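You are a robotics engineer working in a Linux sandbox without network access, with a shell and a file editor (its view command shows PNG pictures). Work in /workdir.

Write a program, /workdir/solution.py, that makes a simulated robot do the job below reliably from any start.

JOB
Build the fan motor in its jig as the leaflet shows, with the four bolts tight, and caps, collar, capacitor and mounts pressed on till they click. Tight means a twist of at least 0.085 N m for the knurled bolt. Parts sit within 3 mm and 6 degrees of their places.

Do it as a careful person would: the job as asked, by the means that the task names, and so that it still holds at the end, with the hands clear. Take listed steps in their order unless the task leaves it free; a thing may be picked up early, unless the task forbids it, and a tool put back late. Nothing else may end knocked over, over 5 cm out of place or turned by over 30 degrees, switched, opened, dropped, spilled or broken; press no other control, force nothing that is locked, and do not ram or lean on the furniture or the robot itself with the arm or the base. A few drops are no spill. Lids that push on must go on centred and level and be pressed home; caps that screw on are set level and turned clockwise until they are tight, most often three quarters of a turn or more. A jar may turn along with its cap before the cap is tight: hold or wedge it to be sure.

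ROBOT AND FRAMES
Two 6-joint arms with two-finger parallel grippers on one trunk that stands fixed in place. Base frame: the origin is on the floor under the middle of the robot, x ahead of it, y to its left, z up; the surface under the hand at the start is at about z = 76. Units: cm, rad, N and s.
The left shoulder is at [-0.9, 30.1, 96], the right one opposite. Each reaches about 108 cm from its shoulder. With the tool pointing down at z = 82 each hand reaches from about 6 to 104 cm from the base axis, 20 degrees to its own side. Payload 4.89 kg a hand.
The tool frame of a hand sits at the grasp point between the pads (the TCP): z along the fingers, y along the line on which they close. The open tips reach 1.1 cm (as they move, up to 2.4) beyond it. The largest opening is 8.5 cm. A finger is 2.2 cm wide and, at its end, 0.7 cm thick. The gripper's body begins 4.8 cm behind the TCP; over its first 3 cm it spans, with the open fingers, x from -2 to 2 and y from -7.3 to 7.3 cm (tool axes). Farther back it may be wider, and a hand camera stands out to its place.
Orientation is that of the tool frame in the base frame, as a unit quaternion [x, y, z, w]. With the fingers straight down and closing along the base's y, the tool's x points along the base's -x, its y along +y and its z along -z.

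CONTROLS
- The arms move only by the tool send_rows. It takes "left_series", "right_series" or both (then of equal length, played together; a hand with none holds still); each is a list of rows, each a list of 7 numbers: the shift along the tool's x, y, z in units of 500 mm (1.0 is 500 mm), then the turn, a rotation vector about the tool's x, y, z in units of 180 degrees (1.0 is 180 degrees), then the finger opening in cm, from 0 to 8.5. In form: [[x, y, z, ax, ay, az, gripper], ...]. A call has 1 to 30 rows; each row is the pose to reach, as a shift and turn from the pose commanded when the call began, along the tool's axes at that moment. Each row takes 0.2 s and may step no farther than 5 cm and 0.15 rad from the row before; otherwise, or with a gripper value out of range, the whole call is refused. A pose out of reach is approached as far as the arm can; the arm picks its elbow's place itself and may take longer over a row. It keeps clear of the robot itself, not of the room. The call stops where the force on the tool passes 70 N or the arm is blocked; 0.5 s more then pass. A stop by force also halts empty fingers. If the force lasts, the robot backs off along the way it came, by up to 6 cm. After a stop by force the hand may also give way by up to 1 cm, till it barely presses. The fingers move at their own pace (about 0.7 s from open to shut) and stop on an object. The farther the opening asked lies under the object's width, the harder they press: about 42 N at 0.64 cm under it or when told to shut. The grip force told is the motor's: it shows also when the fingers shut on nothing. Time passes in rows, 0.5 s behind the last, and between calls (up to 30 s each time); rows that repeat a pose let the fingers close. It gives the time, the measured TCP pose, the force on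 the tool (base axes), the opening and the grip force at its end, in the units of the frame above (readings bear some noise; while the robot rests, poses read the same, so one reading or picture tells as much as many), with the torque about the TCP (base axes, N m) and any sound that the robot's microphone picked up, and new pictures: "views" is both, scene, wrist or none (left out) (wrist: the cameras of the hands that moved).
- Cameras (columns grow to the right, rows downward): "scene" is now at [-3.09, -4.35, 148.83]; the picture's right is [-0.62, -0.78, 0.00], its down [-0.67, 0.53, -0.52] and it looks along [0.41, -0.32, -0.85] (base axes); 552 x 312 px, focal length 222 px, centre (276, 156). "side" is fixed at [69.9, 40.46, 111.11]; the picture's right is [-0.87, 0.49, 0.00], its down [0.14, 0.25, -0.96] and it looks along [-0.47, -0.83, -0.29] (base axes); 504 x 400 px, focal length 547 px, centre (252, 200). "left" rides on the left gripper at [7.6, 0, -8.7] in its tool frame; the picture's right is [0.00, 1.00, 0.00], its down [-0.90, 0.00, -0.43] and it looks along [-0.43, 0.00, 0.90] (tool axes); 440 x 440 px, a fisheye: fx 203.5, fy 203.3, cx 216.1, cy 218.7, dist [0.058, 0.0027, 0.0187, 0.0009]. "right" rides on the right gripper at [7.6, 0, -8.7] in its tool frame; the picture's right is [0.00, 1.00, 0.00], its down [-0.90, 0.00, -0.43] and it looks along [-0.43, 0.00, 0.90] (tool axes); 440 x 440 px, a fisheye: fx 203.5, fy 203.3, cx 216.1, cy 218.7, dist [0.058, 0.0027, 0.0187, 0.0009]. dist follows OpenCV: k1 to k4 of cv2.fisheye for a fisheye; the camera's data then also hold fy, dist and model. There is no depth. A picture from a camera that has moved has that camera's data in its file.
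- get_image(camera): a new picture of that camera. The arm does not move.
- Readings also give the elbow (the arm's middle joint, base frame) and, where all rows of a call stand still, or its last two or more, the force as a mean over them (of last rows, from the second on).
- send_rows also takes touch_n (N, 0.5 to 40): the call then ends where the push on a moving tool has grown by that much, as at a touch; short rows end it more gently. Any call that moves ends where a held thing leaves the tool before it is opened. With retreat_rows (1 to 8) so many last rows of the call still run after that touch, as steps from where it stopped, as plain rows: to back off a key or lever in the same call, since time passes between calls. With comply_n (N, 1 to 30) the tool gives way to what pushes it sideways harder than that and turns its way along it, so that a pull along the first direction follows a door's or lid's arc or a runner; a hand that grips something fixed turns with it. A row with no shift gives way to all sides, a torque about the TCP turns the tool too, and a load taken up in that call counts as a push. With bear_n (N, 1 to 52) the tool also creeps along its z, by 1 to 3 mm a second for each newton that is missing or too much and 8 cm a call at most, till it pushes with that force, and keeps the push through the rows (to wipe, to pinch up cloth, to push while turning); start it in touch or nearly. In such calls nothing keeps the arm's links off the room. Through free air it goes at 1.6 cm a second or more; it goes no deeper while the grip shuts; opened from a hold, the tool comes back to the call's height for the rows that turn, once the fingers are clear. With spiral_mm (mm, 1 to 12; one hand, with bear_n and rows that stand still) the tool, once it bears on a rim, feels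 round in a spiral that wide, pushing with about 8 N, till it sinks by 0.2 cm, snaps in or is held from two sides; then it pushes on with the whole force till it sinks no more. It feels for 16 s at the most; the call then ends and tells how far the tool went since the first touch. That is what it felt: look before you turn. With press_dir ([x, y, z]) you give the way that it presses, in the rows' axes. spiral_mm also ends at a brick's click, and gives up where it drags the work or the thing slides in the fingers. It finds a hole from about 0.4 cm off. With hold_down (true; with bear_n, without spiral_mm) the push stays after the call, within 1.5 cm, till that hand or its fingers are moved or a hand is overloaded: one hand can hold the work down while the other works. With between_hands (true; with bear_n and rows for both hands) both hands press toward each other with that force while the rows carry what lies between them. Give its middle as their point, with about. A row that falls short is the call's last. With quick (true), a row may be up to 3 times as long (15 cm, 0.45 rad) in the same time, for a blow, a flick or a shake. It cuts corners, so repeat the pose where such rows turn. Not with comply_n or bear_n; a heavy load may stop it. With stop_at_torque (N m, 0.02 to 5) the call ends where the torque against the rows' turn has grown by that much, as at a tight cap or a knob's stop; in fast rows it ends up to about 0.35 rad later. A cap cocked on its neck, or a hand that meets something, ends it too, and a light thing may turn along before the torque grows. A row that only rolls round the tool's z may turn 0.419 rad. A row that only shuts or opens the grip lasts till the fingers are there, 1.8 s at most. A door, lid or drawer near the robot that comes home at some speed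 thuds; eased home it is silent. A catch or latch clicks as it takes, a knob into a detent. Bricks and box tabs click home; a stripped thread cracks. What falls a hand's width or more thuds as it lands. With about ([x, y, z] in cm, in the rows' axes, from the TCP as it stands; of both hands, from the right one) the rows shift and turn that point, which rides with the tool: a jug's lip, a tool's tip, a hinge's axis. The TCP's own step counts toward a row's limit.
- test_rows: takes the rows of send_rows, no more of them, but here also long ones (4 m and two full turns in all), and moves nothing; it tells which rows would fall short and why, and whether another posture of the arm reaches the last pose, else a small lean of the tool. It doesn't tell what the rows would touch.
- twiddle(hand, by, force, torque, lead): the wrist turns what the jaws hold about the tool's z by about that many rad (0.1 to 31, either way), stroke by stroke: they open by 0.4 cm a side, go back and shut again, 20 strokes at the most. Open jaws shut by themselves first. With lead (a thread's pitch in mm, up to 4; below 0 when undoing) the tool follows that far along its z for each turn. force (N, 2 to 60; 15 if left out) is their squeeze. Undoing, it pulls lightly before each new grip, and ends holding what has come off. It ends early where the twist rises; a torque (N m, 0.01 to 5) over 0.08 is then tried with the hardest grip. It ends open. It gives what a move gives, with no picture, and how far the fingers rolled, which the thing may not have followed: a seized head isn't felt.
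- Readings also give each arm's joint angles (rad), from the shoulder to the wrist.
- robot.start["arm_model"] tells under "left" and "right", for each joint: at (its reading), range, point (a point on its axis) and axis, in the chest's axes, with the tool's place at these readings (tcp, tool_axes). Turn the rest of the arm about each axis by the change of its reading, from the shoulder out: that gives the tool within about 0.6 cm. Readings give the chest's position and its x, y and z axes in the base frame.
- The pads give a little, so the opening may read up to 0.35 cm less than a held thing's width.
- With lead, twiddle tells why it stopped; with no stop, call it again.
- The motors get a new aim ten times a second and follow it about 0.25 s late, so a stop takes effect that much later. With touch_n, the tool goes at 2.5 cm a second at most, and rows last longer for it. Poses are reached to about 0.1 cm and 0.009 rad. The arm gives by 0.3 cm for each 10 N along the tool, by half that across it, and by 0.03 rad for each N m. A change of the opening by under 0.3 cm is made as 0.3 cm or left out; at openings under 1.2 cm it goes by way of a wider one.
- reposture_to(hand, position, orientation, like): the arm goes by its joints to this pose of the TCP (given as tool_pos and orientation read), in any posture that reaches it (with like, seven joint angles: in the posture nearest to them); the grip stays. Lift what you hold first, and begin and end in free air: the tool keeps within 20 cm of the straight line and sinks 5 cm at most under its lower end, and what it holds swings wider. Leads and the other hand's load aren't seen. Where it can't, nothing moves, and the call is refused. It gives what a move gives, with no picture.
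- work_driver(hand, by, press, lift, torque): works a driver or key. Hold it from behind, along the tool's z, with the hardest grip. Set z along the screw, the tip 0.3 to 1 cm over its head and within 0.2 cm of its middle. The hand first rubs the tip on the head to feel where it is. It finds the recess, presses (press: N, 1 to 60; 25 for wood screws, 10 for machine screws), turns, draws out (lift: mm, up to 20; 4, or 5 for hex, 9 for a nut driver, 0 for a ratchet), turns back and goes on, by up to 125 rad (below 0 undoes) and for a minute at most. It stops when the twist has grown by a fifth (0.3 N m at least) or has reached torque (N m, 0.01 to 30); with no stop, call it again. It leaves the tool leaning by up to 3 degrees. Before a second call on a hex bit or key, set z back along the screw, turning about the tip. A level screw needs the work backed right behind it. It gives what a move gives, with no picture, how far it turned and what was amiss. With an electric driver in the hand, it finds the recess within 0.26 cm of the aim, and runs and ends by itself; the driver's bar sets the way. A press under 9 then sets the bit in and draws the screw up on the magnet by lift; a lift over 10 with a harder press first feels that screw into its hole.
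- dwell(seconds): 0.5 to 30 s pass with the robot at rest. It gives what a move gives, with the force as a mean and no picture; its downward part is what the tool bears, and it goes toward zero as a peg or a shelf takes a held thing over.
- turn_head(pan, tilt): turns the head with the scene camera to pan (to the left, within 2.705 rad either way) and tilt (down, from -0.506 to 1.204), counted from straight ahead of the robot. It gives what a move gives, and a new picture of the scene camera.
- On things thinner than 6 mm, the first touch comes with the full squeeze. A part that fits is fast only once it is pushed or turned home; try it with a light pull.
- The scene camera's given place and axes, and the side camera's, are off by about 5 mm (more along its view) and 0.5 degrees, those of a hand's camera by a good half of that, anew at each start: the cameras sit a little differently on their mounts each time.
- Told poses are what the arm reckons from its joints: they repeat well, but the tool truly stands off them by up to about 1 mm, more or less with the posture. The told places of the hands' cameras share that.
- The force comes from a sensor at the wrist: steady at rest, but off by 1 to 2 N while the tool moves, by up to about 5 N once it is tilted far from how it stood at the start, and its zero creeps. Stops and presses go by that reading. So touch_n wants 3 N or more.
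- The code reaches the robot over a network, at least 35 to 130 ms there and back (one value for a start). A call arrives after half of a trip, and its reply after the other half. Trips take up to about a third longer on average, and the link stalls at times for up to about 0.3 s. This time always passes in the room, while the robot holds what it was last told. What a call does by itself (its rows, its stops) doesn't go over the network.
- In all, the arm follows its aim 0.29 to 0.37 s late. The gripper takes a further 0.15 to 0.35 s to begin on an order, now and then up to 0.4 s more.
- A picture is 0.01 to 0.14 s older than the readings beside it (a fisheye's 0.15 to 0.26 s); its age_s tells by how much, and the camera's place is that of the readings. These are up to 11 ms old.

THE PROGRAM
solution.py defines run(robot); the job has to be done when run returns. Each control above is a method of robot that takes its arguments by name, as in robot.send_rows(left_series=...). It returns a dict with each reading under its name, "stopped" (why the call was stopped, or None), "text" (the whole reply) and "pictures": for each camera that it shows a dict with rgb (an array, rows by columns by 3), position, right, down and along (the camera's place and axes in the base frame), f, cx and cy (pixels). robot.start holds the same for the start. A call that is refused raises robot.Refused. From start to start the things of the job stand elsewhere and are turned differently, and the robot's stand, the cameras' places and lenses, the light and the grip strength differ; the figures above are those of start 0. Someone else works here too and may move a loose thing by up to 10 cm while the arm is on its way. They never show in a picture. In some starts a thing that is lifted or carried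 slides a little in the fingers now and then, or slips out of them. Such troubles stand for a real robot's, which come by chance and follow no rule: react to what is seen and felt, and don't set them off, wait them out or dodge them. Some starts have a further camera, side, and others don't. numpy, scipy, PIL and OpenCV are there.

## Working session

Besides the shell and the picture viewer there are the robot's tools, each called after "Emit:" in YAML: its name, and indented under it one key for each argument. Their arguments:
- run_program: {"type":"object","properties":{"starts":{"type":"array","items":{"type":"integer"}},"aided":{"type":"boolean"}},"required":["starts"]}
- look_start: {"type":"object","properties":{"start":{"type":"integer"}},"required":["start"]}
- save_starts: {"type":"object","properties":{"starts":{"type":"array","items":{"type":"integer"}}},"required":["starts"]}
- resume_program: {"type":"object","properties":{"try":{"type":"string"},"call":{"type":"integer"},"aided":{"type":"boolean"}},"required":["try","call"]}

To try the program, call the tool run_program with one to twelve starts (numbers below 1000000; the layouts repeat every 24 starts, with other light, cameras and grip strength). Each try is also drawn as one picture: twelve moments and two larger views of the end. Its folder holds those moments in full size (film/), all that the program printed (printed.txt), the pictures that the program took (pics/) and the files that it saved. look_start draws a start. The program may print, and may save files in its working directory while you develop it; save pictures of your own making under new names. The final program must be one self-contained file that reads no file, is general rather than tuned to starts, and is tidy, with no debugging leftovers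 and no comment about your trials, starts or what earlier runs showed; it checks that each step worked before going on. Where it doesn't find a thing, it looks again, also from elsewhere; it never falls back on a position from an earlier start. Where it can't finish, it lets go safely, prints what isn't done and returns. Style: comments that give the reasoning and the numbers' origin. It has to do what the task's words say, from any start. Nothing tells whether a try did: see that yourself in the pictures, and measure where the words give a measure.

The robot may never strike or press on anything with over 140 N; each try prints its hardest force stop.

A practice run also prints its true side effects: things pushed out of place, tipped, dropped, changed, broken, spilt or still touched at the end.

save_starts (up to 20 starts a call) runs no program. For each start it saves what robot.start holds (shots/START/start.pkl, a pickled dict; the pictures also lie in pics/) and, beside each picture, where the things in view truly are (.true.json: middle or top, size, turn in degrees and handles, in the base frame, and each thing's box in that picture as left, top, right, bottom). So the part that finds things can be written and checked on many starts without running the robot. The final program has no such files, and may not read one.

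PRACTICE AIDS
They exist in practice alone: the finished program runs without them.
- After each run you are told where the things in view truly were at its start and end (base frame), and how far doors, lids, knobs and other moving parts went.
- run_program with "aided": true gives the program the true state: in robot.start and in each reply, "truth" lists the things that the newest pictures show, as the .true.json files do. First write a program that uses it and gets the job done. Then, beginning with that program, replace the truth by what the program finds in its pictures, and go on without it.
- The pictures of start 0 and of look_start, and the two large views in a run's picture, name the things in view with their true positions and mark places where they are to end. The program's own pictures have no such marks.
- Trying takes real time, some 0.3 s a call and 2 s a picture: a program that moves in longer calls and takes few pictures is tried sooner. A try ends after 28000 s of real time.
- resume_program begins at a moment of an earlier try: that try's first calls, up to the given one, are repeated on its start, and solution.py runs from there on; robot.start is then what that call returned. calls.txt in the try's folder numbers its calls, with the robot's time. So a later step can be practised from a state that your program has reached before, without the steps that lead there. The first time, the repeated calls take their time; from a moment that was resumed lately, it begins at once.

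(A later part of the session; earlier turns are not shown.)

```bash
cd /workdir && cat src/10_base.py src/20_arm.py
```

```text
"""Builds the fan motor in its jig, in the order of the leaflet.

Lengths are in cm, angles in rad, forces in N. Unless said otherwise, places are in the bench
frame: the origin is on the board's top under the motor's axis, x points to the back of the bench
(towards the capacitor's cup), y to the left along the board, z up. The sizes of the parts and of
the bench's fixtures were measured in hand-camera pictures and by touch. Where the bench stands and
where the parts lie is found anew in the pictures of each run.
"""
import functools
from dataclasses import dataclass, replace

import cv2
import numpy as np
from scipy.optimize import least_squares
from scipy.spatial.transform import Rotation

X, Y, UP = np.eye(3)
DOWNWARD = np.diag([-1.0, 1.0, -1.0])  # tool axes with the fingers straight down


class Trouble(Exception):
    """A step did not go as planned; looking again and repeating it may help."""


# --------------------------------------------------------------------------------------------------
# Geometry
# --------------------------------------------------------------------------------------------------

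def length(v):
    return np.sqrt(np.sum(np.square(v), axis=-1))


def unit(v):
    return v / (length(v)[..., None] + 1e-12)


def turn(axis, angle=1.0):
    """Rotation matrices about the axes by the angles (both may be arrays)."""
    vector = np.asarray(axis, float) * np.asarray(angle, float)[..., None]
    return Rotation.from_rotvec(vector.reshape(-1, 3)).as_matrix().reshape(vector.shape + (3,))


def rotation_vector(matrix):
    return Rotation.from_matrix(matrix).as_rotvec()


def tilt_to(axis):
    """The shortest rotations that bring UP onto the unit axes."""
    hinge = unit(np.cross(UP, axis) + 1e-7 * X)
    return turn(hinge, np.arccos(np.clip(axis[..., 2], -1, 1)))


def heading(angle):
    angle = np.asarray(angle, float)
    return np.stack([np.cos(angle), np.sin(angle), 0 * angle], -1)


def grid(*values):
    """All combinations of the values, one in each row."""
    return np.stack(np.meshgrid(*values, indexing='ij'), -1).reshape(-1, len(values)).astype(float)


class Solid:
    """A box, or a cylinder along its own z, that the hands keep clear of."""

    def __init__(self, centre, half, axes=np.eye(3), is_round=False):
        self.centre, self.half = np.array(centre, float), np.array(half, float)
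        self.axes, self.is_round = axes, is_round
        self.top = self.centre[2] + self.half[2]   # of an upright one

    def placed(self, centre, axes):
        return Solid(centre + axes @ self.centre, self.half, axes @ self.axes, self.is_round)

    def distance(self, points):
        """Signed distance from the surface, below zero inside."""
        local = np.abs((points - self.centre) @ self.axes)
        if self.is_round:
            over = [np.hypot(local[..., 0], local[..., 1]) - self.half[0],
                    local[..., 2] - self.half[2]]
        else:
            over = [local[..., i] - self.half[i] for i in range(3)]
        outside = np.sqrt(sum(np.maximum(o, 0) ** 2 for o in over))
        return outside + np.minimum(np.maximum.reduce(over), 0)

    def corners(self):
        if self.is_round:
            rim = heading(np.arange(0, 12, 1 if self.half[0] > 0.5 else 3) * np.pi / 6)
            local = np.vstack([rim + z * UP for z in np.linspace(-1, 1, 2 + int(self.half[2]))])
        else:
            local = grid((-1, 0, 1), (-1, 0, 1), (-1, 1))
        return self.centre + (local * self.half) @ self.axes.T


def box(xs, ys, zs):
    limits = np.array([xs, ys, zs], float)
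    return Solid(limits.mean(1), np.ptp(limits, axis=1) / 2)


def post(x, y, radius, z0, z1):
    return Solid((x, y, (z0 + z1) / 2), (radius, radius, (z1 - z0) / 2), is_round=True)


def gaps(points, radii, solids, enough=3.0):
    """For each row of balls, the least gap to any of the solids, capped at enough."""
    least = np.full(len(points), float(enough))
    middle = points.mean(1)
    spread = (length(points - middle[:, None]) + radii).max(1)
    # Bounding spheres rule most of the solids out at once.
    apart = (length(middle[:, None] - [solid.centre for solid in solids]) - spread[:, None]
             - length([solid.half for solid in solids]))
    for index in np.flatnonzero((apart < enough).any(0)):
        near = solids[index].distance(middle) - spread < least
        if near.any():
            gap = solids[index].distance(points[near]) - radii
            least[near] = np.minimum(least[near], gap.min(1))
    return least


# --------------------------------------------------------------------------------------------------
# The bench
# --------------------------------------------------------------------------------------------------

TABLE_Z = -1.2                 # the board is 1.2 thick
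ROUGH_BOARD_Z = 76 - TABLE_Z   # base frame, from the stated height of the bench; then felt
BOARD = box((-18.5, 9.5), (-29, 29), (-9, 0))
TABLE = box((-20.5, 65), (-75, 48), (-30, TABLE_Z))
WALL = box((-150, 65), (-100, -75), (-77, 150))
RACK = box((-9.7, 6.7), (-26.5, -24.5), (-1, 4.7))
STAND = box((0.1, 3.1), (23.5, 26.5), (-1, 3.2))   # the block with a hole for the rotor
SOCKET = box((10.8, 19.2), (32.7, 46.2), (-2, 2.1))
SWITCH = box((12.3, 17.7), (33.2, 37.2), (-2, 4.2))  # with a margin: it must not be pressed
JIG = ([box((-4.4, 4.4), (-4.4, 4.4), (-1, 2.0)), box((-1.2, 1.2), (-6.6, 6.6), (-1, 2.0)),
        box((4, 7.4), (-1.3, 1.3), (-1, 2.0))]   # with the rear bracket's plate, ears and arm
       + [box((3.4, 4.4), (side * 1.2, side * 4.4), (-1, 2.5)).placed(0, turn(UP, angle))
          for side in (-1, 1) for angle in np.arange(4) * np.pi / 2])

BOLT_HOLES = grid((-2.45, 2.45), (-2.45, 2.45))
STUDS = grid((0,), (-5.35, 5.35))
CUP = (5.8, 0)
BOSS_TOP, POST_TOP, CUP_TOP, EAR_TOP, STUD_TOP = 2.6, 4.2, 3.2, 2.0, 2.9
REAR_BRACKET = ([post(0, 0, 1.65, 1, BOSS_TOP), post(*CUP, 1.55, 1, CUP_TOP)]
                + [post(x, y, 0.3, 1, STUD_TOP) for x, y in STUDS]
                + [post(x, y, 0.6, 1, POST_TOP) for x, y in BOLT_HOLES]
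                # Two guide tabs at each corner centre the stator.
                + [box((3.15, 3.45), (side * 1.9, side * 3.0), (1, 4.8)).placed(0, turn(UP, angle))
                   for side in (-1, 1) for angle in np.arange(4) * np.pi / 2])

RACK_HOLES = grid((-8.25, -3.75, 0.75, 5.25), (-25.5,))
FELT_PEGS = grid((-8.5,), (12.5, 18.5))
WASHER_PEGS = grid((-12,), (5.5,))
PEG_SHOULDER = 0.8
PEGS = ([post(x, y, 0.95, -1, 1.3) for x, y in FELT_PEGS]
        + [post(x, y, 0.7, -1, 1.2) for x, y in WASHER_PEGS])

# The leaflet leans back by 30 degrees; its easel fills the space behind it.
LEAFLET = Solid((-0.3, -53.5, 10.0), (5.2, 21.8, 16.3), turn(UP, -0.26) @ turn(Y, 0.524))
CLUTTER = [LEAFLET, SOCKET, SWITCH,
           box((22, 42), (1, 20), (-2, 3)),       # tray of knobs
           box((16, 60), (-80, -25), (-2, 10)),   # rag and fan guard
           box((34, 60), (-25, 50), (-2, 19)),    # fan column
           box((16, 60), (50, 75), (-20, 32))]    # fan foot
FIXTURES = [BOARD, TABLE, WALL, RACK, STAND] + JIG + REAR_BRACKET + PEGS + CLUTTER


def ground(points, solids):
    """Height of the highest of the upright solids at each point's x and y."""
    heights = np.full(points.shape[:-1], TABLE_Z)
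    for solid in solids:
        inside = solid.distance(points * [1, 1, 0] + solid.centre * UP) < 0
        heights[inside] = np.maximum(heights[inside], solid.top)
    return heights
# --------------------------------------------------------------------------------------------------
# The arms and grippers
# --------------------------------------------------------------------------------------------------

# Link lengths as robot.start["arm_model"] gives them; the left arm mirrors the right one.
SHOULDER = np.array([6.0, -42.0, 96.0])
SIDE_OFFSET, WRIST_LINK, TOOL_LENGTH = 13.4, 10.0, 24.2
STRETCH_MAX = 81.62   # shoulder to wrist: 42.5 + 39.2, less a little so that the elbow stays bent
STRETCH_MIN = 17.5    # at 15.6 the forearm meets the upper arm
STRETCH_EASY = 54     # leaves room to lean both ways
ROLL_MAX = 2.95       # the last joint ends at 3.05
ROLL_STEP = 0.41      # a row that only rolls may turn by 0.419
TRUNK = [box((-6, 18), (-57, 57), (70, 81)),   # base frame: the beam and the arms' feet
         post(6, -42, 8.5, 78, 104), post(6, 42, 8.5, 78, 104)]
PARKED_ARM = np.array([(20, 41, 88), (13, 19, 143)])   # the other upper arm, while that hand waits
GIVE_UP, GIVE_OUT = 0.04, 0.007   # how far the tool yields for each N that pushes it up
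TOUCH = 4                         # just over what the force sensor is off by while the tool moves

CAMERA_PLACE = np.array([7.6, 0.0, -8.7])   # tool frame
WIDE_OPEN = 8.5
PAD_HALF_WIDTH, PAD_LENGTH = 1.1, 3.75


def tip_depth(opening):
    """How far the fingertips reach beyond the TCP: they swing on links 5.75 long."""
    return np.sqrt(5.75 ** 2 - (opening / 2 - 0.55) ** 2) - 3.3


def gripper_pieces(opening):
    """The gripper as convex pieces, each a cloud of ball centres (tool frame) with one radius."""
    inner, tip = opening / 2, tip_depth(opening)

    def slab(half_width, start, end, spacing):
        across = np.linspace(-half_width, half_width, int(2 * half_width / spacing) + 2)
        along = np.linspace(start, end, int(length(np.subtract(end, start)) / spacing) + 2)
        return np.array([(x, y, z) for x in across for y, z in along])

    finger = [(np.vstack([slab(1.0, (inner + 0.1, tip - 0.1), (inner + 0.1, tip - 3.6), 0.7),
                          slab(1.0, (inner + 0.63, tip - 0.1), (inner + 0.63, tip - 3.6), 0.55)]),
               0.1),
              (slab(0.3, (inner + 0.4, tip - 1.5), (inner + 1.0, tip - 3.3), 0.6), 0.4),
              (slab(0.8, (inner + 0.8, tip - 4.3), (inner + 2.55, tip - 5.1), 0.8), 0.65),
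              (slab(1.4, (inner + 0.75, tip - 4.45), (1.35, -7.7), 1.0), 0.6),
              (slab(0.7, (inner + 2.45, tip - 5.4), (5.6 + 0.15 * inner, -6.2 - 0.5 * inner), 1.0),
               0.85)]
    pieces = [(points * [1, side, 1], radius) for points, radius in finger for side in (-1, 1)]
    return pieces + [(grid((-2.2, 0, 2.2), (-2.8, 0, 2.8), (-8.1, -11)), 1.7)]


@functools.cache
def gripper_balls(opening):
    """Centres and radii of balls that cover the gripper, its mount and its camera."""
    pieces = gripper_pieces(opening) + [
        (grid((0,), (0,), (-14, -18)), 5.2), (grid((0,), (0,), (-TOOL_LENGTH,)), 7.0),
        (np.array([CAMERA_PLACE + (0.5, 0, -1.0), (6, 0, -12)]), 2.6)]
    return (np.vstack([points for points, _ in pieces]),
            np.concatenate([np.full(len(points), radius) for points, radius in pieces]))


class Hand:
    """One arm with its gripper and camera. A pose is a TCP position and a matrix of tool axes."""

    def __init__(self, robot, name):
        self.robot, self.name = robot, name
        self.mirror = np.array([1.0, 1.0 if name == 'right' else -1.0, 1.0])
        self.reply = robot.start
        self.heard_click = False
        # Each arm is off by its own millimetre, so each keeps its own idea of the bench frame.
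        self.origin, self.axes = np.zeros(3), np.eye(3)
        self.camera_error = np.zeros(6)   # shift and turn of the camera on its mount
        self.balance = np.float32(1)      # the camera's colour gains
        self.aim = self.base_pose()       # the commanded pose, from which rows are counted
        self.asked_opening = WIDE_OPEN
        self.held = None                  # the part in the fingers, in the tool frame
        self.barred = []                  # places that the wrist has failed to reach

    # Readings

    def reading(self, key):
        return np.array(self.reply[f'{self.name}_{key}'], float)

    def base_pose(self):
        return self.reading('tool_pos'), Rotation.from_quat(self.reading('orientation')).as_matrix()

    def to_base(self, position, axes):
        return position @ self.axes.T + self.origin, self.axes @ axes

    def to_bench(self, position, axes):
        return (position - self.origin) @ self.axes, self.axes.T @ axes

    def pose(self):
        return self.to_bench(*self.base_pose())

    def aimed_pose(self):
        return self.to_bench(*self.aim)

    def opening(self):
        return float(np.clip(self.reading('grip_width'), 0, WIDE_OPEN))

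    def grips(self, width):
        """Whether the fingers press on something that wide. Pads and felt give by up to 0.6."""
        return (max(width - 0.6, 0.15) < self.opening() < width + 0.25
                and self.reading('gripper_force') > 1)

    def tips(self):
        """The point between the fingertips."""
        position, axes = self.pose()
        return position + axes[:, 2] * tip_depth(self.opening())

    def force(self):
        mean = self.reply.get(f'{self.name}_mean force')
        return (self.reading('force') if mean is None else np.array(mean)) @ self.axes

    # Kinematics

    def outward(self, position):
        """The level direction from this arm's shoulder to the position."""
        shoulder = (SHOULDER * self.mirror - self.origin) @ self.axes
        return unit((position - shoulder) * [1, 1, 0])

    def jig_distance(self):
        """The level distance from this arm's shoulder to the motor's axis."""
        return length((self.origin - SHOULDER * self.mirror)[:2])

    def posture(self, position, axes):
        """Shoulder pan, the wrist's distance and height in the arm's plane, pitch, swing, roll."""
        position, axes = self.to_base(position, axes)
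        axes = axes * np.outer(self.mirror, self.mirror)
        wrist = position * self.mirror - TOOL_LENGTH * axes[..., 2] - SHOULDER
        radius = np.maximum(length(wrist[..., :2]), SIDE_OFFSET)
        pan = np.arctan2(wrist[..., 1], wrist[..., 0]) - np.arcsin(SIDE_OFFSET / radius)
        rest = turn(UP, -pan) @ axes @ DOWNWARD
        pitch = np.arctan2(rest[..., 0, 2], rest[..., 2, 2])
        return np.stack([pan, np.sqrt(radius ** 2 - SIDE_OFFSET ** 2) - WRIST_LINK * np.cos(pitch),
                         wrist[..., 2] + WRIST_LINK * np.sin(pitch), pitch,
                         -np.arcsin(np.clip(rest[..., 1, 2], -1, 1)),
                         np.arctan2(rest[..., 1, 0], rest[..., 1, 1])], -1)

    def pose_of(self, posture):
        pan, out, up, pitch, swing, roll = np.moveaxis(posture, -1, 0)
        axes = turn(UP, pan) @ turn(Y, pitch) @ turn(X, swing) @ turn(UP, roll) @ DOWNWARD
        wrist = (heading(pan) * (out + WRIST_LINK * np.cos(pitch))[..., None]
                 + heading(pan + np.pi / 2) * SIDE_OFFSET
                 + UP * (up - WRIST_LINK * np.sin(pitch))[..., None])
        position = (SHOULDER + wrist + TOOL_LENGTH * axes[..., 2]) * self.mirror
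        return self.to_bench(position, axes * np.outer(self.mirror, self.mirror))

    def reaches(self, position, axes, spare=0.0):
        _, out, up, pitch, swing, roll = np.moveaxis(self.posture(position, axes), -1, 0)
        stretch, wrist = np.hypot(out, up), position - TOOL_LENGTH * axes[..., 2]
        # The limits on pitch and swing keep the wrist well away from its singular posture.
        return ((stretch < STRETCH_MAX - spare) & (stretch > STRETCH_MIN + spare) & (out > 11)
                & (np.abs(roll) < ROLL_MAX) & (np.abs(swing) < 1.1) & (np.abs(pitch) < 1.4)
                & np.all([length(wrist - place) > 8 for place in self.barred], axis=0))

    def clearance(self, positions, axes, opening, solids, load=(), enough=3.0, berth=13):
        """For each pose, the least gap between the solids and the hand, its wrist and its load.

        The other arm (radius 6) counts as a solid too, with the berth for its radius."""
        start, end = PARKED_ARM * self.mirror
        body = TRUNK + [Solid((start + end) / 2, (berth, berth, length(end - start) / 2),
                              tilt_to(unit(end - start)), is_round=True)]
        solids = solids + [solid.placed(-self.origin @ self.axes, self.axes.T) for solid in body]
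        axes = np.broadcast_to(axes, (len(positions), 3, 3))
        centres, radii = gripper_balls(opening)
        pads = radii < 0.5
        groups = [(centres[pads], radii[pads]), (centres[~pads], radii[~pads])]
        groups += [(solid.corners(), 0.0) for solid in load]
        found = [gaps(positions[:, None] + points @ axes.transpose(0, 2, 1), sizes, solids, enough)
                 for points, sizes in groups]
        # The wrist's two housings (radius 6) stand beside the tool, at the forearm's end.
        pan, out, up = self.posture(positions, axes)[:, :3].T
        joint = SHOULDER + heading(pan) * out[:, None] + UP * up[:, None]
        housings = np.stack([joint, joint + SIDE_OFFSET * heading(pan + np.pi / 2)], 1)
        found.append(gaps((housings * self.mirror - self.origin) @ self.axes, 8.0, solids, enough))
        return np.min(found, axis=0)

    # Motion

    def call(self, control, **arguments):
        """Uses a control. Returns why it stopped, or an empty text."""
        try:
            self.reply = getattr(self.robot, control)(**arguments)
        except self.robot.Refused as refusal:
            raise Trouble(f'{control} was refused: {refusal}') from refusal
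        self.heard_click |= any(word in str(self.reply.get('heard')) for word in ('snap', 'click'))
        return self.reply['stopped'] or ('out of reach' * ('out of reach' in self.reply['text']))

    def send(self, positions, axes, rest=0, openings=None, **options):
        """Goes through the poses, a row each, and rests. Returns whether a touch ended the move."""
        axes = np.broadcast_to(axes, (len(positions), 3, 3))
        openings = openings or [self.asked_opening] * len(positions)
        self.asked_opening = openings[-1]
        poses = [(*self.to_base(p, a), o) for p, a, o in zip(positions, axes, openings)]
        poses += poses[-1:] * rest
        while poses:
            chunk, (start, start_axes) = poses[:30], self.aim
            rows = [np.r_[(p - start) @ start_axes / 50, rotation_vector(start_axes.T @ a) / np.pi,
                          opening].tolist() for p, a, opening in chunk]
            stop = self.call('send_rows', **{f'{self.name}_series': rows}, **options)
            position, measured_axes = self.base_pose()
            if stop:
                self.aim = position, measured_axes
                if 'as was asked' in stop or 'the amount asked' in stop:
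                    return True
                if 'out of reach' in stop and -axes[-1, 2, 2] < 0.95:
                    self.barred.append(positions[-1] - TOOL_LENGTH * axes[-1, :, 2])
                # A loss is also reported when the fingertips come off a part which they only
                # pressed, and when felt gives between them.
                harmless = not self.held or (self.held.kind is FELT and self.grips(FELT.width))
                if not (harmless and 'left the tool' in stop):
                    raise Trouble(stop)
                poses = poses[1 + np.argmin([length(p - position) for p, _, _ in chunk]):]
                continue
            self.aim, poses = chunk[-1][:2], poses[30:]
            if length(self.force()) < 2.5:
                # In free air the readings scatter round the commanded pose; leaning on them a
                # little keeps the reckoning from drifting.
                error = rotation_vector(measured_axes @ self.aim[1].T)
                self.aim = (self.aim[0] + 0.4 * (position - self.aim[0]),
                            turn(error, 0.4) @ self.aim[1])
        return False

    def line(self, position, axes=None, step=3.0, rest=0, touch=None):
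        """A straight move. With touch it ends at that force and returns whether it did."""
        start, start_axes = self.aimed_pose()
        twist = rotation_vector((start_axes if axes is None else axes) @ start_axes.T)
        count = int(max(length(position - start) / step, length(twist) / 0.13)) + 1
        shares = np.arange(1, count + 1) / count
        return self.send(start + np.outer(shares, position - start),
                         turn(twist, shares) @ start_axes, rest,
                         **({'touch_n': touch} if touch else {}))

    def shift(self, by, **options):
        return self.line(self.aimed_pose()[0] + by, **options)

    def grip(self, opening):
        """Sets the fingers and returns the opening that they reach."""
        self.asked_opening = float(np.clip(opening, 0, WIDE_OPEN))
        self.shift(0.0, rest=1)
        return self.opening()

    def roll_left(self):
        """How far the last joint can still turn clockwise."""
        return ROLL_MAX + self.mirror[1] * self.posture(*self.aimed_pose())[5]

    def roll(self, angle, sink=0.0, **options):
        """Turns clockwise about the tool's axis. Returns whether a torque ended the turn."""
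        position, axes = self.aimed_pose()
        shares = np.linspace(0, 1, int(angle / ROLL_STEP) + 2)[1:]
        return self.send(position - np.outer(shares, sink * UP), axes @ turn(UP, angle * shares),
                         **options)

    def roll_back(self, position, angle, opening, grip):
        """Lets go, turns back by the angle about the position and grips again."""
        axes = self.aimed_pose()[1]
        angles = np.r_[np.linspace(0, angle, int(abs(angle) / ROLL_STEP) + 2), angle]
        self.send(np.tile(position, (len(angles), 1)), axes @ turn(UP, -angles),
                  openings=[opening] * (len(angles) - 1) + [grip])

    def bear(self, force, spiral_mm=None):
        """Pushes down and stays so. It gives way sideways, or feels for the hole in a spiral."""
        manner = {'spiral_mm': spiral_mm} if spiral_mm else {'comply_n': 1}
        self.call('send_rows', **{f'{self.name}_series': [[0] * 6 + [self.asked_opening]] * 8},
                  bear_n=force, press_dir=(-self.aim[1][2]).tolist(), **manner)
        position, axes = self.pose()
        give = GIVE_UP * UP + GIVE_OUT * self.outward(position)
        self.aim = self.to_base(position - self.force()[2] * give, axes)

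    def push(self, position, force):
        """Goes straight down to the position, or until it takes that force.

        As the arm yields outward under a load, it goes in short steps that are each aimed anew."""
        for _ in range(40):
            off, spare = self.pose()[0] - position, force - self.force()[2]
            if off[2] < 0 or spare < 0:
                break
            self.shift(-0.6 * off * [1, 1, 0] - (0.15 + 0.025 * spare) * UP, step=0.25, rest=1)

    def relax(self):
        """Takes the load off the tool where it stands."""
        self.line(self.pose()[0])

    def route(self, position, axes, height):
        """Poses that rise to the height, cross over and come down, all of them within reach."""
        start, start_axes = self.aimed_pose()
        shares = np.linspace(0, 1, 60)
        # Blending the postures keeps each joint within its range.
        postures = np.linspace(self.posture(start, start_axes), self.posture(position, axes), 60)
        way, way_axes = self.pose_of(postures)
        way[:, 2] = np.maximum(start[2] + shares * (position[2] - start[2]), height)
        way = np.vstack([np.linspace(start, way[0], 30), way, np.linspace(way[-1], position, 30)])
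        way_axes = np.concatenate([[start_axes] * 30, way_axes, [axes] * 30])
        postures = self.posture(way, way_axes)
        limits = [np.sqrt(np.maximum(stretch ** 2 - postures[:, 2] ** 2, 0))
                  for stretch in (STRETCH_MIN, STRETCH_MAX)]
        postures[:, 1] = np.clip(postures[:, 1], *limits)
        way, way_axes = self.pose_of(postures)
        # Resample evenly, in thirds of a row of at most 4 cm and 0.13 rad.
        twists = length(rotation_vector(way_axes[1:] @ way_axes[:-1].transpose(0, 2, 1)))
        rows = np.r_[0, np.cumsum(np.maximum(length(np.diff(way, axis=0)) / 4, twists / 0.13))]
        marks = np.linspace(0, rows[-1], 3 * (int(rows[-1]) + 1) + 1)
        return self.pose_of(np.stack([np.interp(marks, rows, c) for c in postures.T], -1))

    def travel(self, position, axes, solids):
        """Goes to a pose by the lowest route that keeps well clear of the solids."""
        lowest = min(position[2], self.aimed_pose()[0][2])
        load = self.held.solids() if self.held else ()
        opening = self.opening() if self.held else self.asked_opening
        for wanted in (2.0, 0.7):
            for height in lowest + np.r_[0:12:2, 12:45:4]:
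                way, way_axes = self.route(position, axes, height)
                gap = self.clearance(way, way_axes, opening, solids, load, wanted, berth=8)
                # Right over its ends a route cannot be freer than the ends themselves.
                needed = [at_end + np.maximum(0.3 * np.maximum(length(way - end) - 5, 0),
                                              np.minimum(length((way - end)[:, :2]), 0.8 - at_end))
                          for end, at_end in ((way[0], gap[0]), (way[-1], max(gap[-1], 0)))]
                if np.all(gap > np.minimum(np.min(needed, 0), wanted) - 0.25):
                    return self.follow(way[::3], way_axes[::3])
        raise Trouble('no free route')

    def follow(self, way, axes):
        """Follows a route. A load sets off gently: were it caught, it would drag the board."""
        free = 1 + bool(self.held) * np.argmax(length((way[:-1] - way[0])[:, :2]) > 1)
        if free > 1 and self.send(way[1:free], axes[1:free], touch_n=2 * TOUCH):
            self.line(way[0], axes[0])
            self.let_go()
            raise Trouble('the part in the hand was caught on something')
        self.send(way[free:], axes[free:], rest=2)

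    def let_go(self):
        """Lowers the held part until it bears, and leaves it there."""
        kind = self.held.kind
        self.shift(-30 * UP, step=0.4, touch=TOUCH)
        self.held = None
        self.grip(self.opening() + 1)
        self.shift((kind.height + 2) * UP)

    def park(self, solids):
        """Folds the arm up high beside its own shoulder, out of the other arm's way."""
        position, axes = self.to_bench(np.array([28.0, -68, 120]) * self.mirror, DOWNWARD)
        # The hand is 11 cm in radius, and needs room to swing as it leaves.
        position += max(20 - WALL.distance(position), 0) * (Y + 0.8 * X)
        self.travel(position, axes, solids)

    def picture(self):
        data = self.robot.get_image(camera=self.name)['pictures'][self.name]
        return View(data, self, self.opening())
```

```bash
cd /workdir && cat src/30_view.py src/40_outline.py src/55_seats.py
```

```text
# --------------------------------------------------------------------------------------------------
# Pictures
# --------------------------------------------------------------------------------------------------

CAMERA_AXES = np.array([[0, 1, 0], [-0.9026, 0, -0.4305], [-0.4305, 0, 0.9026]])   # tool frame

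# Colours once the board's wood is balanced to WOOD: red less green, green less blue and brightness
# (logarithms), then their spreads. Side faces mirror the wood, so some paints have two entries.
BLACK_LEVEL = 12
WOOD = np.float32([150, 126, 88])
PAINTS = {
    'black': [(-0.05, -0.04, -0.95, 0.04, 0.06, 0.4), (0.10, 0.20, -1.6, 0.08, 0.17, 0.28)],
    'brass': [(0.19, 0.94, -0.15, 0.04, 0.08, 0.5), (0.33, 1.15, -0.85, 0.05, 0.22, 0.3)],
    'bronze': [(0.31, 0.56, -0.3, 0.045, 0.1, 0.4), (0.46, 0.88, -0.9, 0.06, 0.2, 0.3)],
    'green': [(-0.6, 0.45, -0.7, 0.17, 0.1, 0.5)],
    'red': [(0.78, 0.15, -0.45, 0.12, 0.06, 0.4)],
    'copper': [(0.69, 0.58, -0.6, 0.11, 0.15, 0.4)],
    'cream': [(0.055, 0.17, 0.15, 0.03, 0.035, 0.4)],
    'white': [(0.03, 0.07, 0.35, 0.035, 0.05, 0.35), (0.08, 0.16, -0.25, 0.035, 0.05, 0.25)],
    'steel': [(0.0, 0.02, 0.15, 0.035, 0.045, 0.4)],
    'bench': [(0.17, 0.33, -0.1, 0.035, 0.045, 0.45), (0.17, 0.63, 0.05, 0.035, 0.08, 0.45),
              (0.25, 0.32, -0.4, 0.04, 0.06, 0.4), (0.35, 0.47, -1.1, 0.06, 0.09, 0.35)],
}


def sample(image, pixels):
    """The image's values at the (column, row) pixels; zero outside it."""
    flat = np.ascontiguousarray(pixels, np.float32).reshape(-1, pixels.shape[-2], 2)
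    values = cv2.remap(image, flat, None, cv2.INTER_LINEAR)
    return values.reshape(pixels.shape[:-1] + image.shape[2:])


class View:
    """A picture with its camera. Given a hand, it works in that hand's bench frame."""

    def __init__(self, data, hand=None, opening=WIDE_OPEN):
        self.data, self.opening = data, opening
        # Colours are compared as ratios; the offset tames the grain of dark places.
        self.rgb = np.asarray(data['rgb'], np.float32) + BLACK_LEVEL
        self.maps = {}
        if hand is None:
            self.mount(np.zeros(6), np.zeros(3), np.eye(3))
        else:
            self.mount(hand.camera_error, hand.origin, hand.axes)
            pixels = self.project(grid(np.arange(-17, 9), np.arange(-23, 29), (0,)))
            board = sample(self.rgb, pixels)[sample(self.free(), pixels) > 0.99]
            if len(board) > 100:
                hand.balance = WOOD / np.maximum(np.median(board, 0) - BLACK_LEVEL, 1)
            self.balance = hand.balance

    def mount(self, error, origin, axes):
        """Places the camera, given its error on the mount and the bench frame."""
        told = np.array([self.data[key] for key in ('right', 'down', 'along')], float) @ axes
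        told_position = (np.array(self.data['position'], float) - origin) @ axes
        self.position = told_position + error[:3] @ told
        self.axes = turn(error[3:]) @ told
        self.tool_axes = told.T @ CAMERA_AXES
        self.tool_position = told_position - self.tool_axes @ CAMERA_PLACE

    def project(self, points):
        local = (points - self.position) @ self.axes.T
        x, y, z = local[..., 0], local[..., 1], local[..., 2]
        if self.data.get('model') == 'fisheye':
            radius = np.sqrt(x * x + y * y) + 1e-9
            angle = np.arctan2(radius, z)
            k1, k2, k3, k4 = map(float, self.data['dist'])
            a2 = angle * angle
            scale = angle * (1 + a2 * (k1 + a2 * (k2 + a2 * (k3 + a2 * k4)))) / radius
        else:
            scale = 1 / np.maximum(z, 1e-3)
        fx, fy = float(self.data['f']), float(self.data.get('fy', self.data['f']))
        return np.stack([float(self.data['cx']) + fx * scale * x,
                         float(self.data['cy']) + fy * scale * y], -1)

    def free(self):
        """1 where the picture shows the room, 0 on the hand's own gripper and outside the lens."""
        if 'free' not in self.maps:
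            free = np.ones(self.rgb.shape[:2], np.uint8)
            if self.data.get('model') == 'fisheye':
                rows, columns = np.indices(free.shape)
                free[np.hypot(columns - self.data['cx'], rows - self.data['cy']) > 240] = 0
                bulge = unit(grid((-1, 0, 1), (-1, 0, 1), (-1, 0, 1)))
                for points, radius in gripper_pieces(self.opening):
                    skin = (points[:, None] + radius * bulge).reshape(-1, 3)
                    pixels = self.project(self.tool_position + skin @ self.tool_axes.T)
                    hull = cv2.convexHull(np.round(np.clip(pixels, -999, 999)).astype(np.int32))
                    cv2.fillConvexPoly(free, hull, 0)
            self.maps['free'] = free.astype(np.float32)
        return self.maps['free']

    def likelihood(self, paint):
        if 'tone' not in self.maps:
            balanced = (self.rgb - BLACK_LEVEL) * self.balance + BLACK_LEVEL
            red, green, blue = cv2.split(np.log(balanced))
            brightness = (red + green + blue) / 3 - np.log(WOOD + BLACK_LEVEL).mean()
            self.maps['tone'] = red - green, green - blue, brightness
        misfits = [sum(((tone - entry[i]) / entry[3 + i]) ** 2
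                       for i, tone in enumerate(self.maps['tone'])) for entry in PAINTS[paint]]
        return 1 / (1 + np.minimum.reduce(misfits) / 6) ** 3   # long tails, for blurred edges

    def likeness(self, paint):
        """For each pixel, from 0 to 1, how much more like the paint it is than like the bench."""
        if 'bench' not in self.maps:
            self.maps['bench'] = self.likelihood('bench') + 0.02
        if paint not in self.maps:
            own = self.likelihood(paint)
            self.maps[paint] = own / (own + self.maps['bench'])
            if paint in ('brass', 'bronze', 'steel'):   # metal may mirror a lamp, and glare white
                self.maps[paint][self.rgb[..., 1] > 245 + BLACK_LEVEL] = 0.8
        return self.maps[paint]
# --------------------------------------------------------------------------------------------------
# Outlines
# --------------------------------------------------------------------------------------------------
# An outline is an array of samples along a thing's edges. Each sample is five vectors: its place,
# the edge's direction, the way out of the thing, and the normals of the two faces that meet there.

RANDOM = np.random.default_rng(0)


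def rim(radius, z, facing=1, at=(0, 0), hole=False):
    count = int(10 + 9 * radius)
    out = heading((np.arange(count) + 0.5) * 2 * np.pi / count)
    face = np.tile(facing * UP, (count, 1))
    return np.stack([(*at, z) + radius * out, np.cross(UP, out), face + (-out if hole else out),
                     face, face if hole else out], 1)


def edge(start, end, first, second, out=None, spacing=0.5):
    count = int(length(np.subtract(end, start)) / spacing) + 1
    along = np.subtract(end, start)
    out = np.add(first, second) if out is None else out
    return np.array([(start + along * (i + 0.5) / count, unit(along), out, first, second)
                     for i in range(count)], float)


def drum(radius, z0, z1, ends=(-1, 1)):
    """A cylinder seen from its +x side."""
    return np.vstack([edge((0, side * radius, z0), (0, side * radius, z1), X, -X, side * Y, 0.35)
                      for side in (-1, 1)]
                     + [rim(radius, z1 if end > 0 else z0, end) for end in ends])


def square(xs, ys, z, facing=1, spacing=0.5):
    corners = np.array([(xs[0], ys[0], z), (xs[1], ys[0], z), (xs[1], ys[1], z), (xs[0], ys[1], z)])
    return np.vstack([edge(corners[i - 1], corners[i], facing * UP, side, spacing=spacing)
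                      for i, side in enumerate((-X, -Y, X, Y))])


def trace(view, outline, origins, axes):
    """For each pose and sample: its pixel, the outward normal there, and how many faces show."""
    place, along, out, first, second = outline.astype(np.float32).transpose(1, 0, 2)
    eyes = np.einsum('ni,nij->nj', view.position - origins, axes).astype(np.float32)
    sight = eyes[:, None] - place
    faces = (np.sum(sight * first, -1) > 0) * 1 + (np.sum(sight * second, -1) > 0)
    across = unit(np.cross(along, sight))
    across *= np.copysign(np.float32(0.05), np.sum(across * out, -1))[..., None]
    pixels, beside = (view.project(origins[:, None] + points @ axes.transpose(0, 2, 1))
                      for points in (place, place + across))
    return pixels, unit(beside - pixels), faces


def contrast(view, pixels, step):
    """From 0 to 1, how unlike the two sides are. Hue counts extra, as shadows hardly change it."""
    one, other = sample(view.rgb, pixels + step), sample(view.rgb, pixels - step)
    change = (one - other) / (one + other + 1)
    size = length(change + 1.5 * (change - change.mean(-1, keepdims=True)))
    return size / (size + 0.15)


def climb(score, trials, spread, rounds=9):
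    """Random search that narrows down round the best trials. Returns the best and its score."""
    for step in range(rounds):
        best = trials[np.argsort(-score(trials, 1 - step / rounds))[:8]]
        noise = RANDOM.standard_normal((12,) + best.shape) * spread * 0.72 ** step
        trials = np.vstack([best, *(best + noise)])
    scores = score(trials, 0.0)
    best = trials[np.argsort(-scores)[:4]]
    return best[np.all(np.abs(best - best[0]) <= 0.5 * spread, 1)].mean(0), scores.max()


def landmarks():
    return np.vstack(
        [square((-18.5, 9.5), (-29, 29), 0, spacing=2.0), square((-17.6, -15.8), (-5, 5), 0),
         rim(1.65, BOSS_TOP), rim(0.8, BOSS_TOP, hole=True), rim(1.58, CUP_TOP, at=CUP)]
        + [rim(0.6, POST_TOP, at=at) for at in BOLT_HOLES]
        + [rim(0.21, POST_TOP, at=at, hole=True) for at in BOLT_HOLES]
        + [rim(1.25, PEG_SHOULDER + 0.6, at=at) for at in FELT_PEGS]
        + [rim(0.95, PEG_SHOULDER + 0.2, at=at) for at in WASHER_PEGS]
        + [edge((x, y * 3.5, EAR_TOP), (x, y * 6.4, EAR_TOP), UP, x * X, spacing=0.3)
           for x, y in grid((-1, 1), (-1, 1))]
        + [edge((-1, y * 6.4, EAR_TOP), (1, y * 6.4, EAR_TOP), UP, y * Y, spacing=0.3)
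           for y in (-1, 1)])


def bench_offset(view, spread, yaw_spread):
    """The shift and turn of the bench that fit one picture best, and how well they do."""
    marks = landmarks()[::2]

    def score(trials, coarseness):
        pixels, normals, faces = trace(view, marks, trials[:, :3], turn(UP, trials[:, 3]))
        seen = (faces > 0) * sample(view.free(), pixels)
        strength = contrast(view, pixels, (1 + 2 * coarseness) * normals)
        return np.sum(seen * (strength - 0.3), 1) / len(marks)

    spread = np.array([spread, spread, 0.3, yaw_spread])
    return climb(score, RANDOM.uniform(-1, 1, (1500, 4)) * spread, 0.15 * spread + (0, 0, 0.2, 0))


def adjust(hand, views, shifts, felt_height=None):
    """Fits the bench frame and the camera's error on its mount to the landmarks in the views.

    It starts from the bench's shift in each view, and returns the median misfit in pixels."""
    marks = landmarks()
    told_yaw = np.arctan2(hand.axes[1, 0], hand.axes[0, 0])
    values = np.r_[hand.camera_error, hand.origin, told_yaw]

    def misfit(values, matches):
        hand.camera_error, hand.origin, hand.axes = values[:6], values[6:9], turn(UP, values[9])
        errors = []
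        for view, (places, pixels, normals) in zip(views, matches):
            view.mount(hand.camera_error, hand.origin, hand.axes)
            errors.append(np.sum((view.project(places) - pixels) * normals, 1))
        return np.concatenate(errors)

    def residuals(values, matches, scale):
        errors = misfit(values, matches)
        known = [values[:3] / 0.15, values[3:6] / 0.002]   # the mount is off by 3 mm, 0.3 degrees
        if felt_height is not None:
            known.append([(values[8] - felt_height) / 0.003])
        return np.concatenate([errors / (1 + (errors / scale) ** 2) ** 0.4] + known)

    for reach in (3.0, 2.5, 2.0, 1.5, 1.5):
        offsets, matches = np.linspace(-reach, reach, 41), []
        for view, shift in zip(views, shifts):
            [pixels], [normals], [faces] = trace(view, marks, shift[None], np.eye(3)[None])
            probes = pixels[:, None] + offsets[:, None] * normals[:, None]
            strength = contrast(view, probes, normals[:, None])
            peak = strength.argmax(1)
            good = ((faces > 0) & (sample(view.free(), probes).min(1) > 0.99)
                    & (strength.max(1) > 0.3) & (np.abs(offsets[peak]) < reach))
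            matches.append((marks[good, 0], probes[good, peak[good]], normals[good]))
        values = least_squares(residuals, values, args=(matches, reach / 3), x_scale='jac').x
        errors, shifts = misfit(values, matches), np.zeros((len(views), 3))
    return np.median(np.abs(errors))
# --------------------------------------------------------------------------------------------------
# The leaflet
# --------------------------------------------------------------------------------------------------

@dataclass(eq=False)
class Seat:
    """A place that guides a part. The heights are those of the part's foot."""
    kind: Kind
    at: tuple
    home: float
    mouth: float          # here the part first meets the pin or the hole
    caught: float         # from here on down it is guided, and may be let go
    tips: float = 0.0     # the opening with which the fingertips bear on its top
    fit: str = 'loose'    # 'loose', 'tight', 'click' or 'thread'

    def part(self):
        return Part(self.kind, np.array([*self.at, self.home]), np.eye(3))

    def top(self):
        return np.array([*self.at, self.home + self.kind.height])


AXIS, SHAFT_TOP = (0, 0), 13.1
# The rear bracket of the first step already lies in the jig. A felt ring is oval in the grip, so it
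# is let go on the sleeve's top, where it springs round and slides down.
STEPS = [
    Seat(SLEEVE, AXIS, 2.0, BOSS_TOP, 2.5, 0, 'tight'),
    Seat(FELT, AXIS, 2.6, 3.4, 3.4, 1.8),
    Seat(BLACK_CAP, AXIS, 2.6, 3.4, 3.0, 1.3, 'click'),
    Seat(STATOR, AXIS, 3.5, 4.8, 3.95, 4.0),
    Seat(ROTOR, AXIS, 0.4, 6.9, 2.5, 0),
    Seat(SPACER, AXIS, 6.5, SHAFT_TOP, 12.3, 1.0),
    Seat(WASHER, AXIS, 7.5, SHAFT_TOP, 12.3, 1.2),
    Seat(FRONT_BRACKET, AXIS, 5.7, SHAFT_TOP, 5.95, 2.0),
    Seat(SLEEVE, AXIS, 8.2, SHAFT_TOP, 12.9, 1.05, 'tight'),
    *[Seat(BOLT, BOLT_HOLES[i], 3.6, 8.2, 4.4, 0, 'thread') for i in (0, 3, 1, 2)],   # crosswise
    Seat(FELT, AXIS, 8.8, SHAFT_TOP, 9.6, 1.8),
    Seat(BRASS_CAP, AXIS, 8.8, SHAFT_TOP, 9.25, 1.5, 'click'),
    Seat(COLLAR, AXIS, 9.9, SHAFT_TOP, 12.4, 1.2, 'click'),
    Seat(CAPACITOR, CUP, 2.0, CUP_TOP, 2.9, 0, 'click'),
    *[Seat(MOUNT, at, 2.1, STUD_TOP, 2.7, 0, 'click') for at in STUDS],
]
# Where the parts are kept that cannot stand by themselves or be taken from a flat top.
HOLDERS = ([Seat(FELT, at, PEG_SHOULDER, 1.4, 1.2) for at in FELT_PEGS]
           + [Seat(WASHER, at, PEG_SHOULDER, 1.3, 1.1) for at in WASHER_PEGS]
           + [Seat(BOLT, at, 0.1, 4.7, 3.0) for at in RACK_HOLES]
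           + [Seat(ROTOR, STAND.centre[:2], 0.1, STAND.top, 1.8)])


def holder_of(part):
    """The seat in which the part sits, or None."""
    for seat in HOLDERS + STEPS:
        if (seat.kind is part.kind and length(part.foot[:2] - seat.at) < 0.6
                and seat.home - 0.3 < part.foot[2] < seat.mouth + 0.3):
            return seat
    return None


DOUBTFUL = 0.7   # resemblance: the bare bench scores about 0.2, a part 0.9 to 1.4


def is_sure(part):
    """Bare steel mirrors what is round it, so it scores less than a painted part."""
    if holder_of(part):
        return part.score > DOUBTFUL + 0.05
    return part.score > (0.88 if part.kind.patches[0][0] == 'steel' else 1.0)


def least_score(part):
    """What any clear view of a known part scores. A bolt's head all but vanishes against grey."""
    return (0.25 if part.kind is BOLT and part.upright else 0.55) * part.score


def census(kinds, views, solids, shunned, known, refuted):
    """Finds a part for each entry of kinds, clear of the known ones, as far as the views show."""
    found, doubtful = [], []

    def is_new(place):
        return all(part.distance(place + np.outer((0, 1.4), UP)).min() > 0.3
                   for part in known + found)

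    def candidates(kind):
        for part in (seat.part() for seat in HOLDERS if seat.kind is kind):
            yield refine(part, clear_views(views, part.body + UP, solids), 0.15, count=30)
        for paint in (kind.patches[0][0], *kind.also_shows):
            for place in sightings(kind, paint, views, solids, shunned, kinds.count(kind) + 6):
                if not is_new(place + 0.7 * UP):
                    continue
                hiding = solids + [solid for part in known + found for solid in part.solids()]
                chosen = clear_views(views, place + 0.7 * UP, hiding)
                part = locate(kind, chosen, place, solids)
                # In a single view, it may be something else farther up the line of sight.
                if sum(visibility(view, part.body, hiding) > 0.5 for view in chosen) < 2:
                    part.score = min(part.score, DOUBTFUL + 0.15)
                if ground(part.body[None], shunned)[0] == TABLE_Z:
                    yield part

    def missing(kind):
        return kinds.count(kind) > sum(part.kind is kind for part in found)

    def promise(part):
        return part.score + 0.25 * bool(holder_of(part))   # a holder is the likeliest place

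    # Large parts go first, as a small outline may fit somewhere on them.
    for kind in sorted(set(kinds), key=lambda kind: (-kind.width * kind.height ** 0.3, kind.name)):
        for part in candidates(kind):
            if any(other.kind is kind and length(other.body - part.body) < 1 for other in refuted):
                part.score -= 0.25
            (found if is_sure(part) and is_new(part.body) else doubtful).append(part)
            if not missing(kind):
                break
    # A poor fit only counts where no other kind of part has fitted well.
    for part in sorted(doubtful, key=lambda part: -promise(part) - 0.05 * part.kind.width):
        if promise(part) > DOUBTFUL and missing(part.kind) and is_new(part.body):
            found.append(part)
    return found
```

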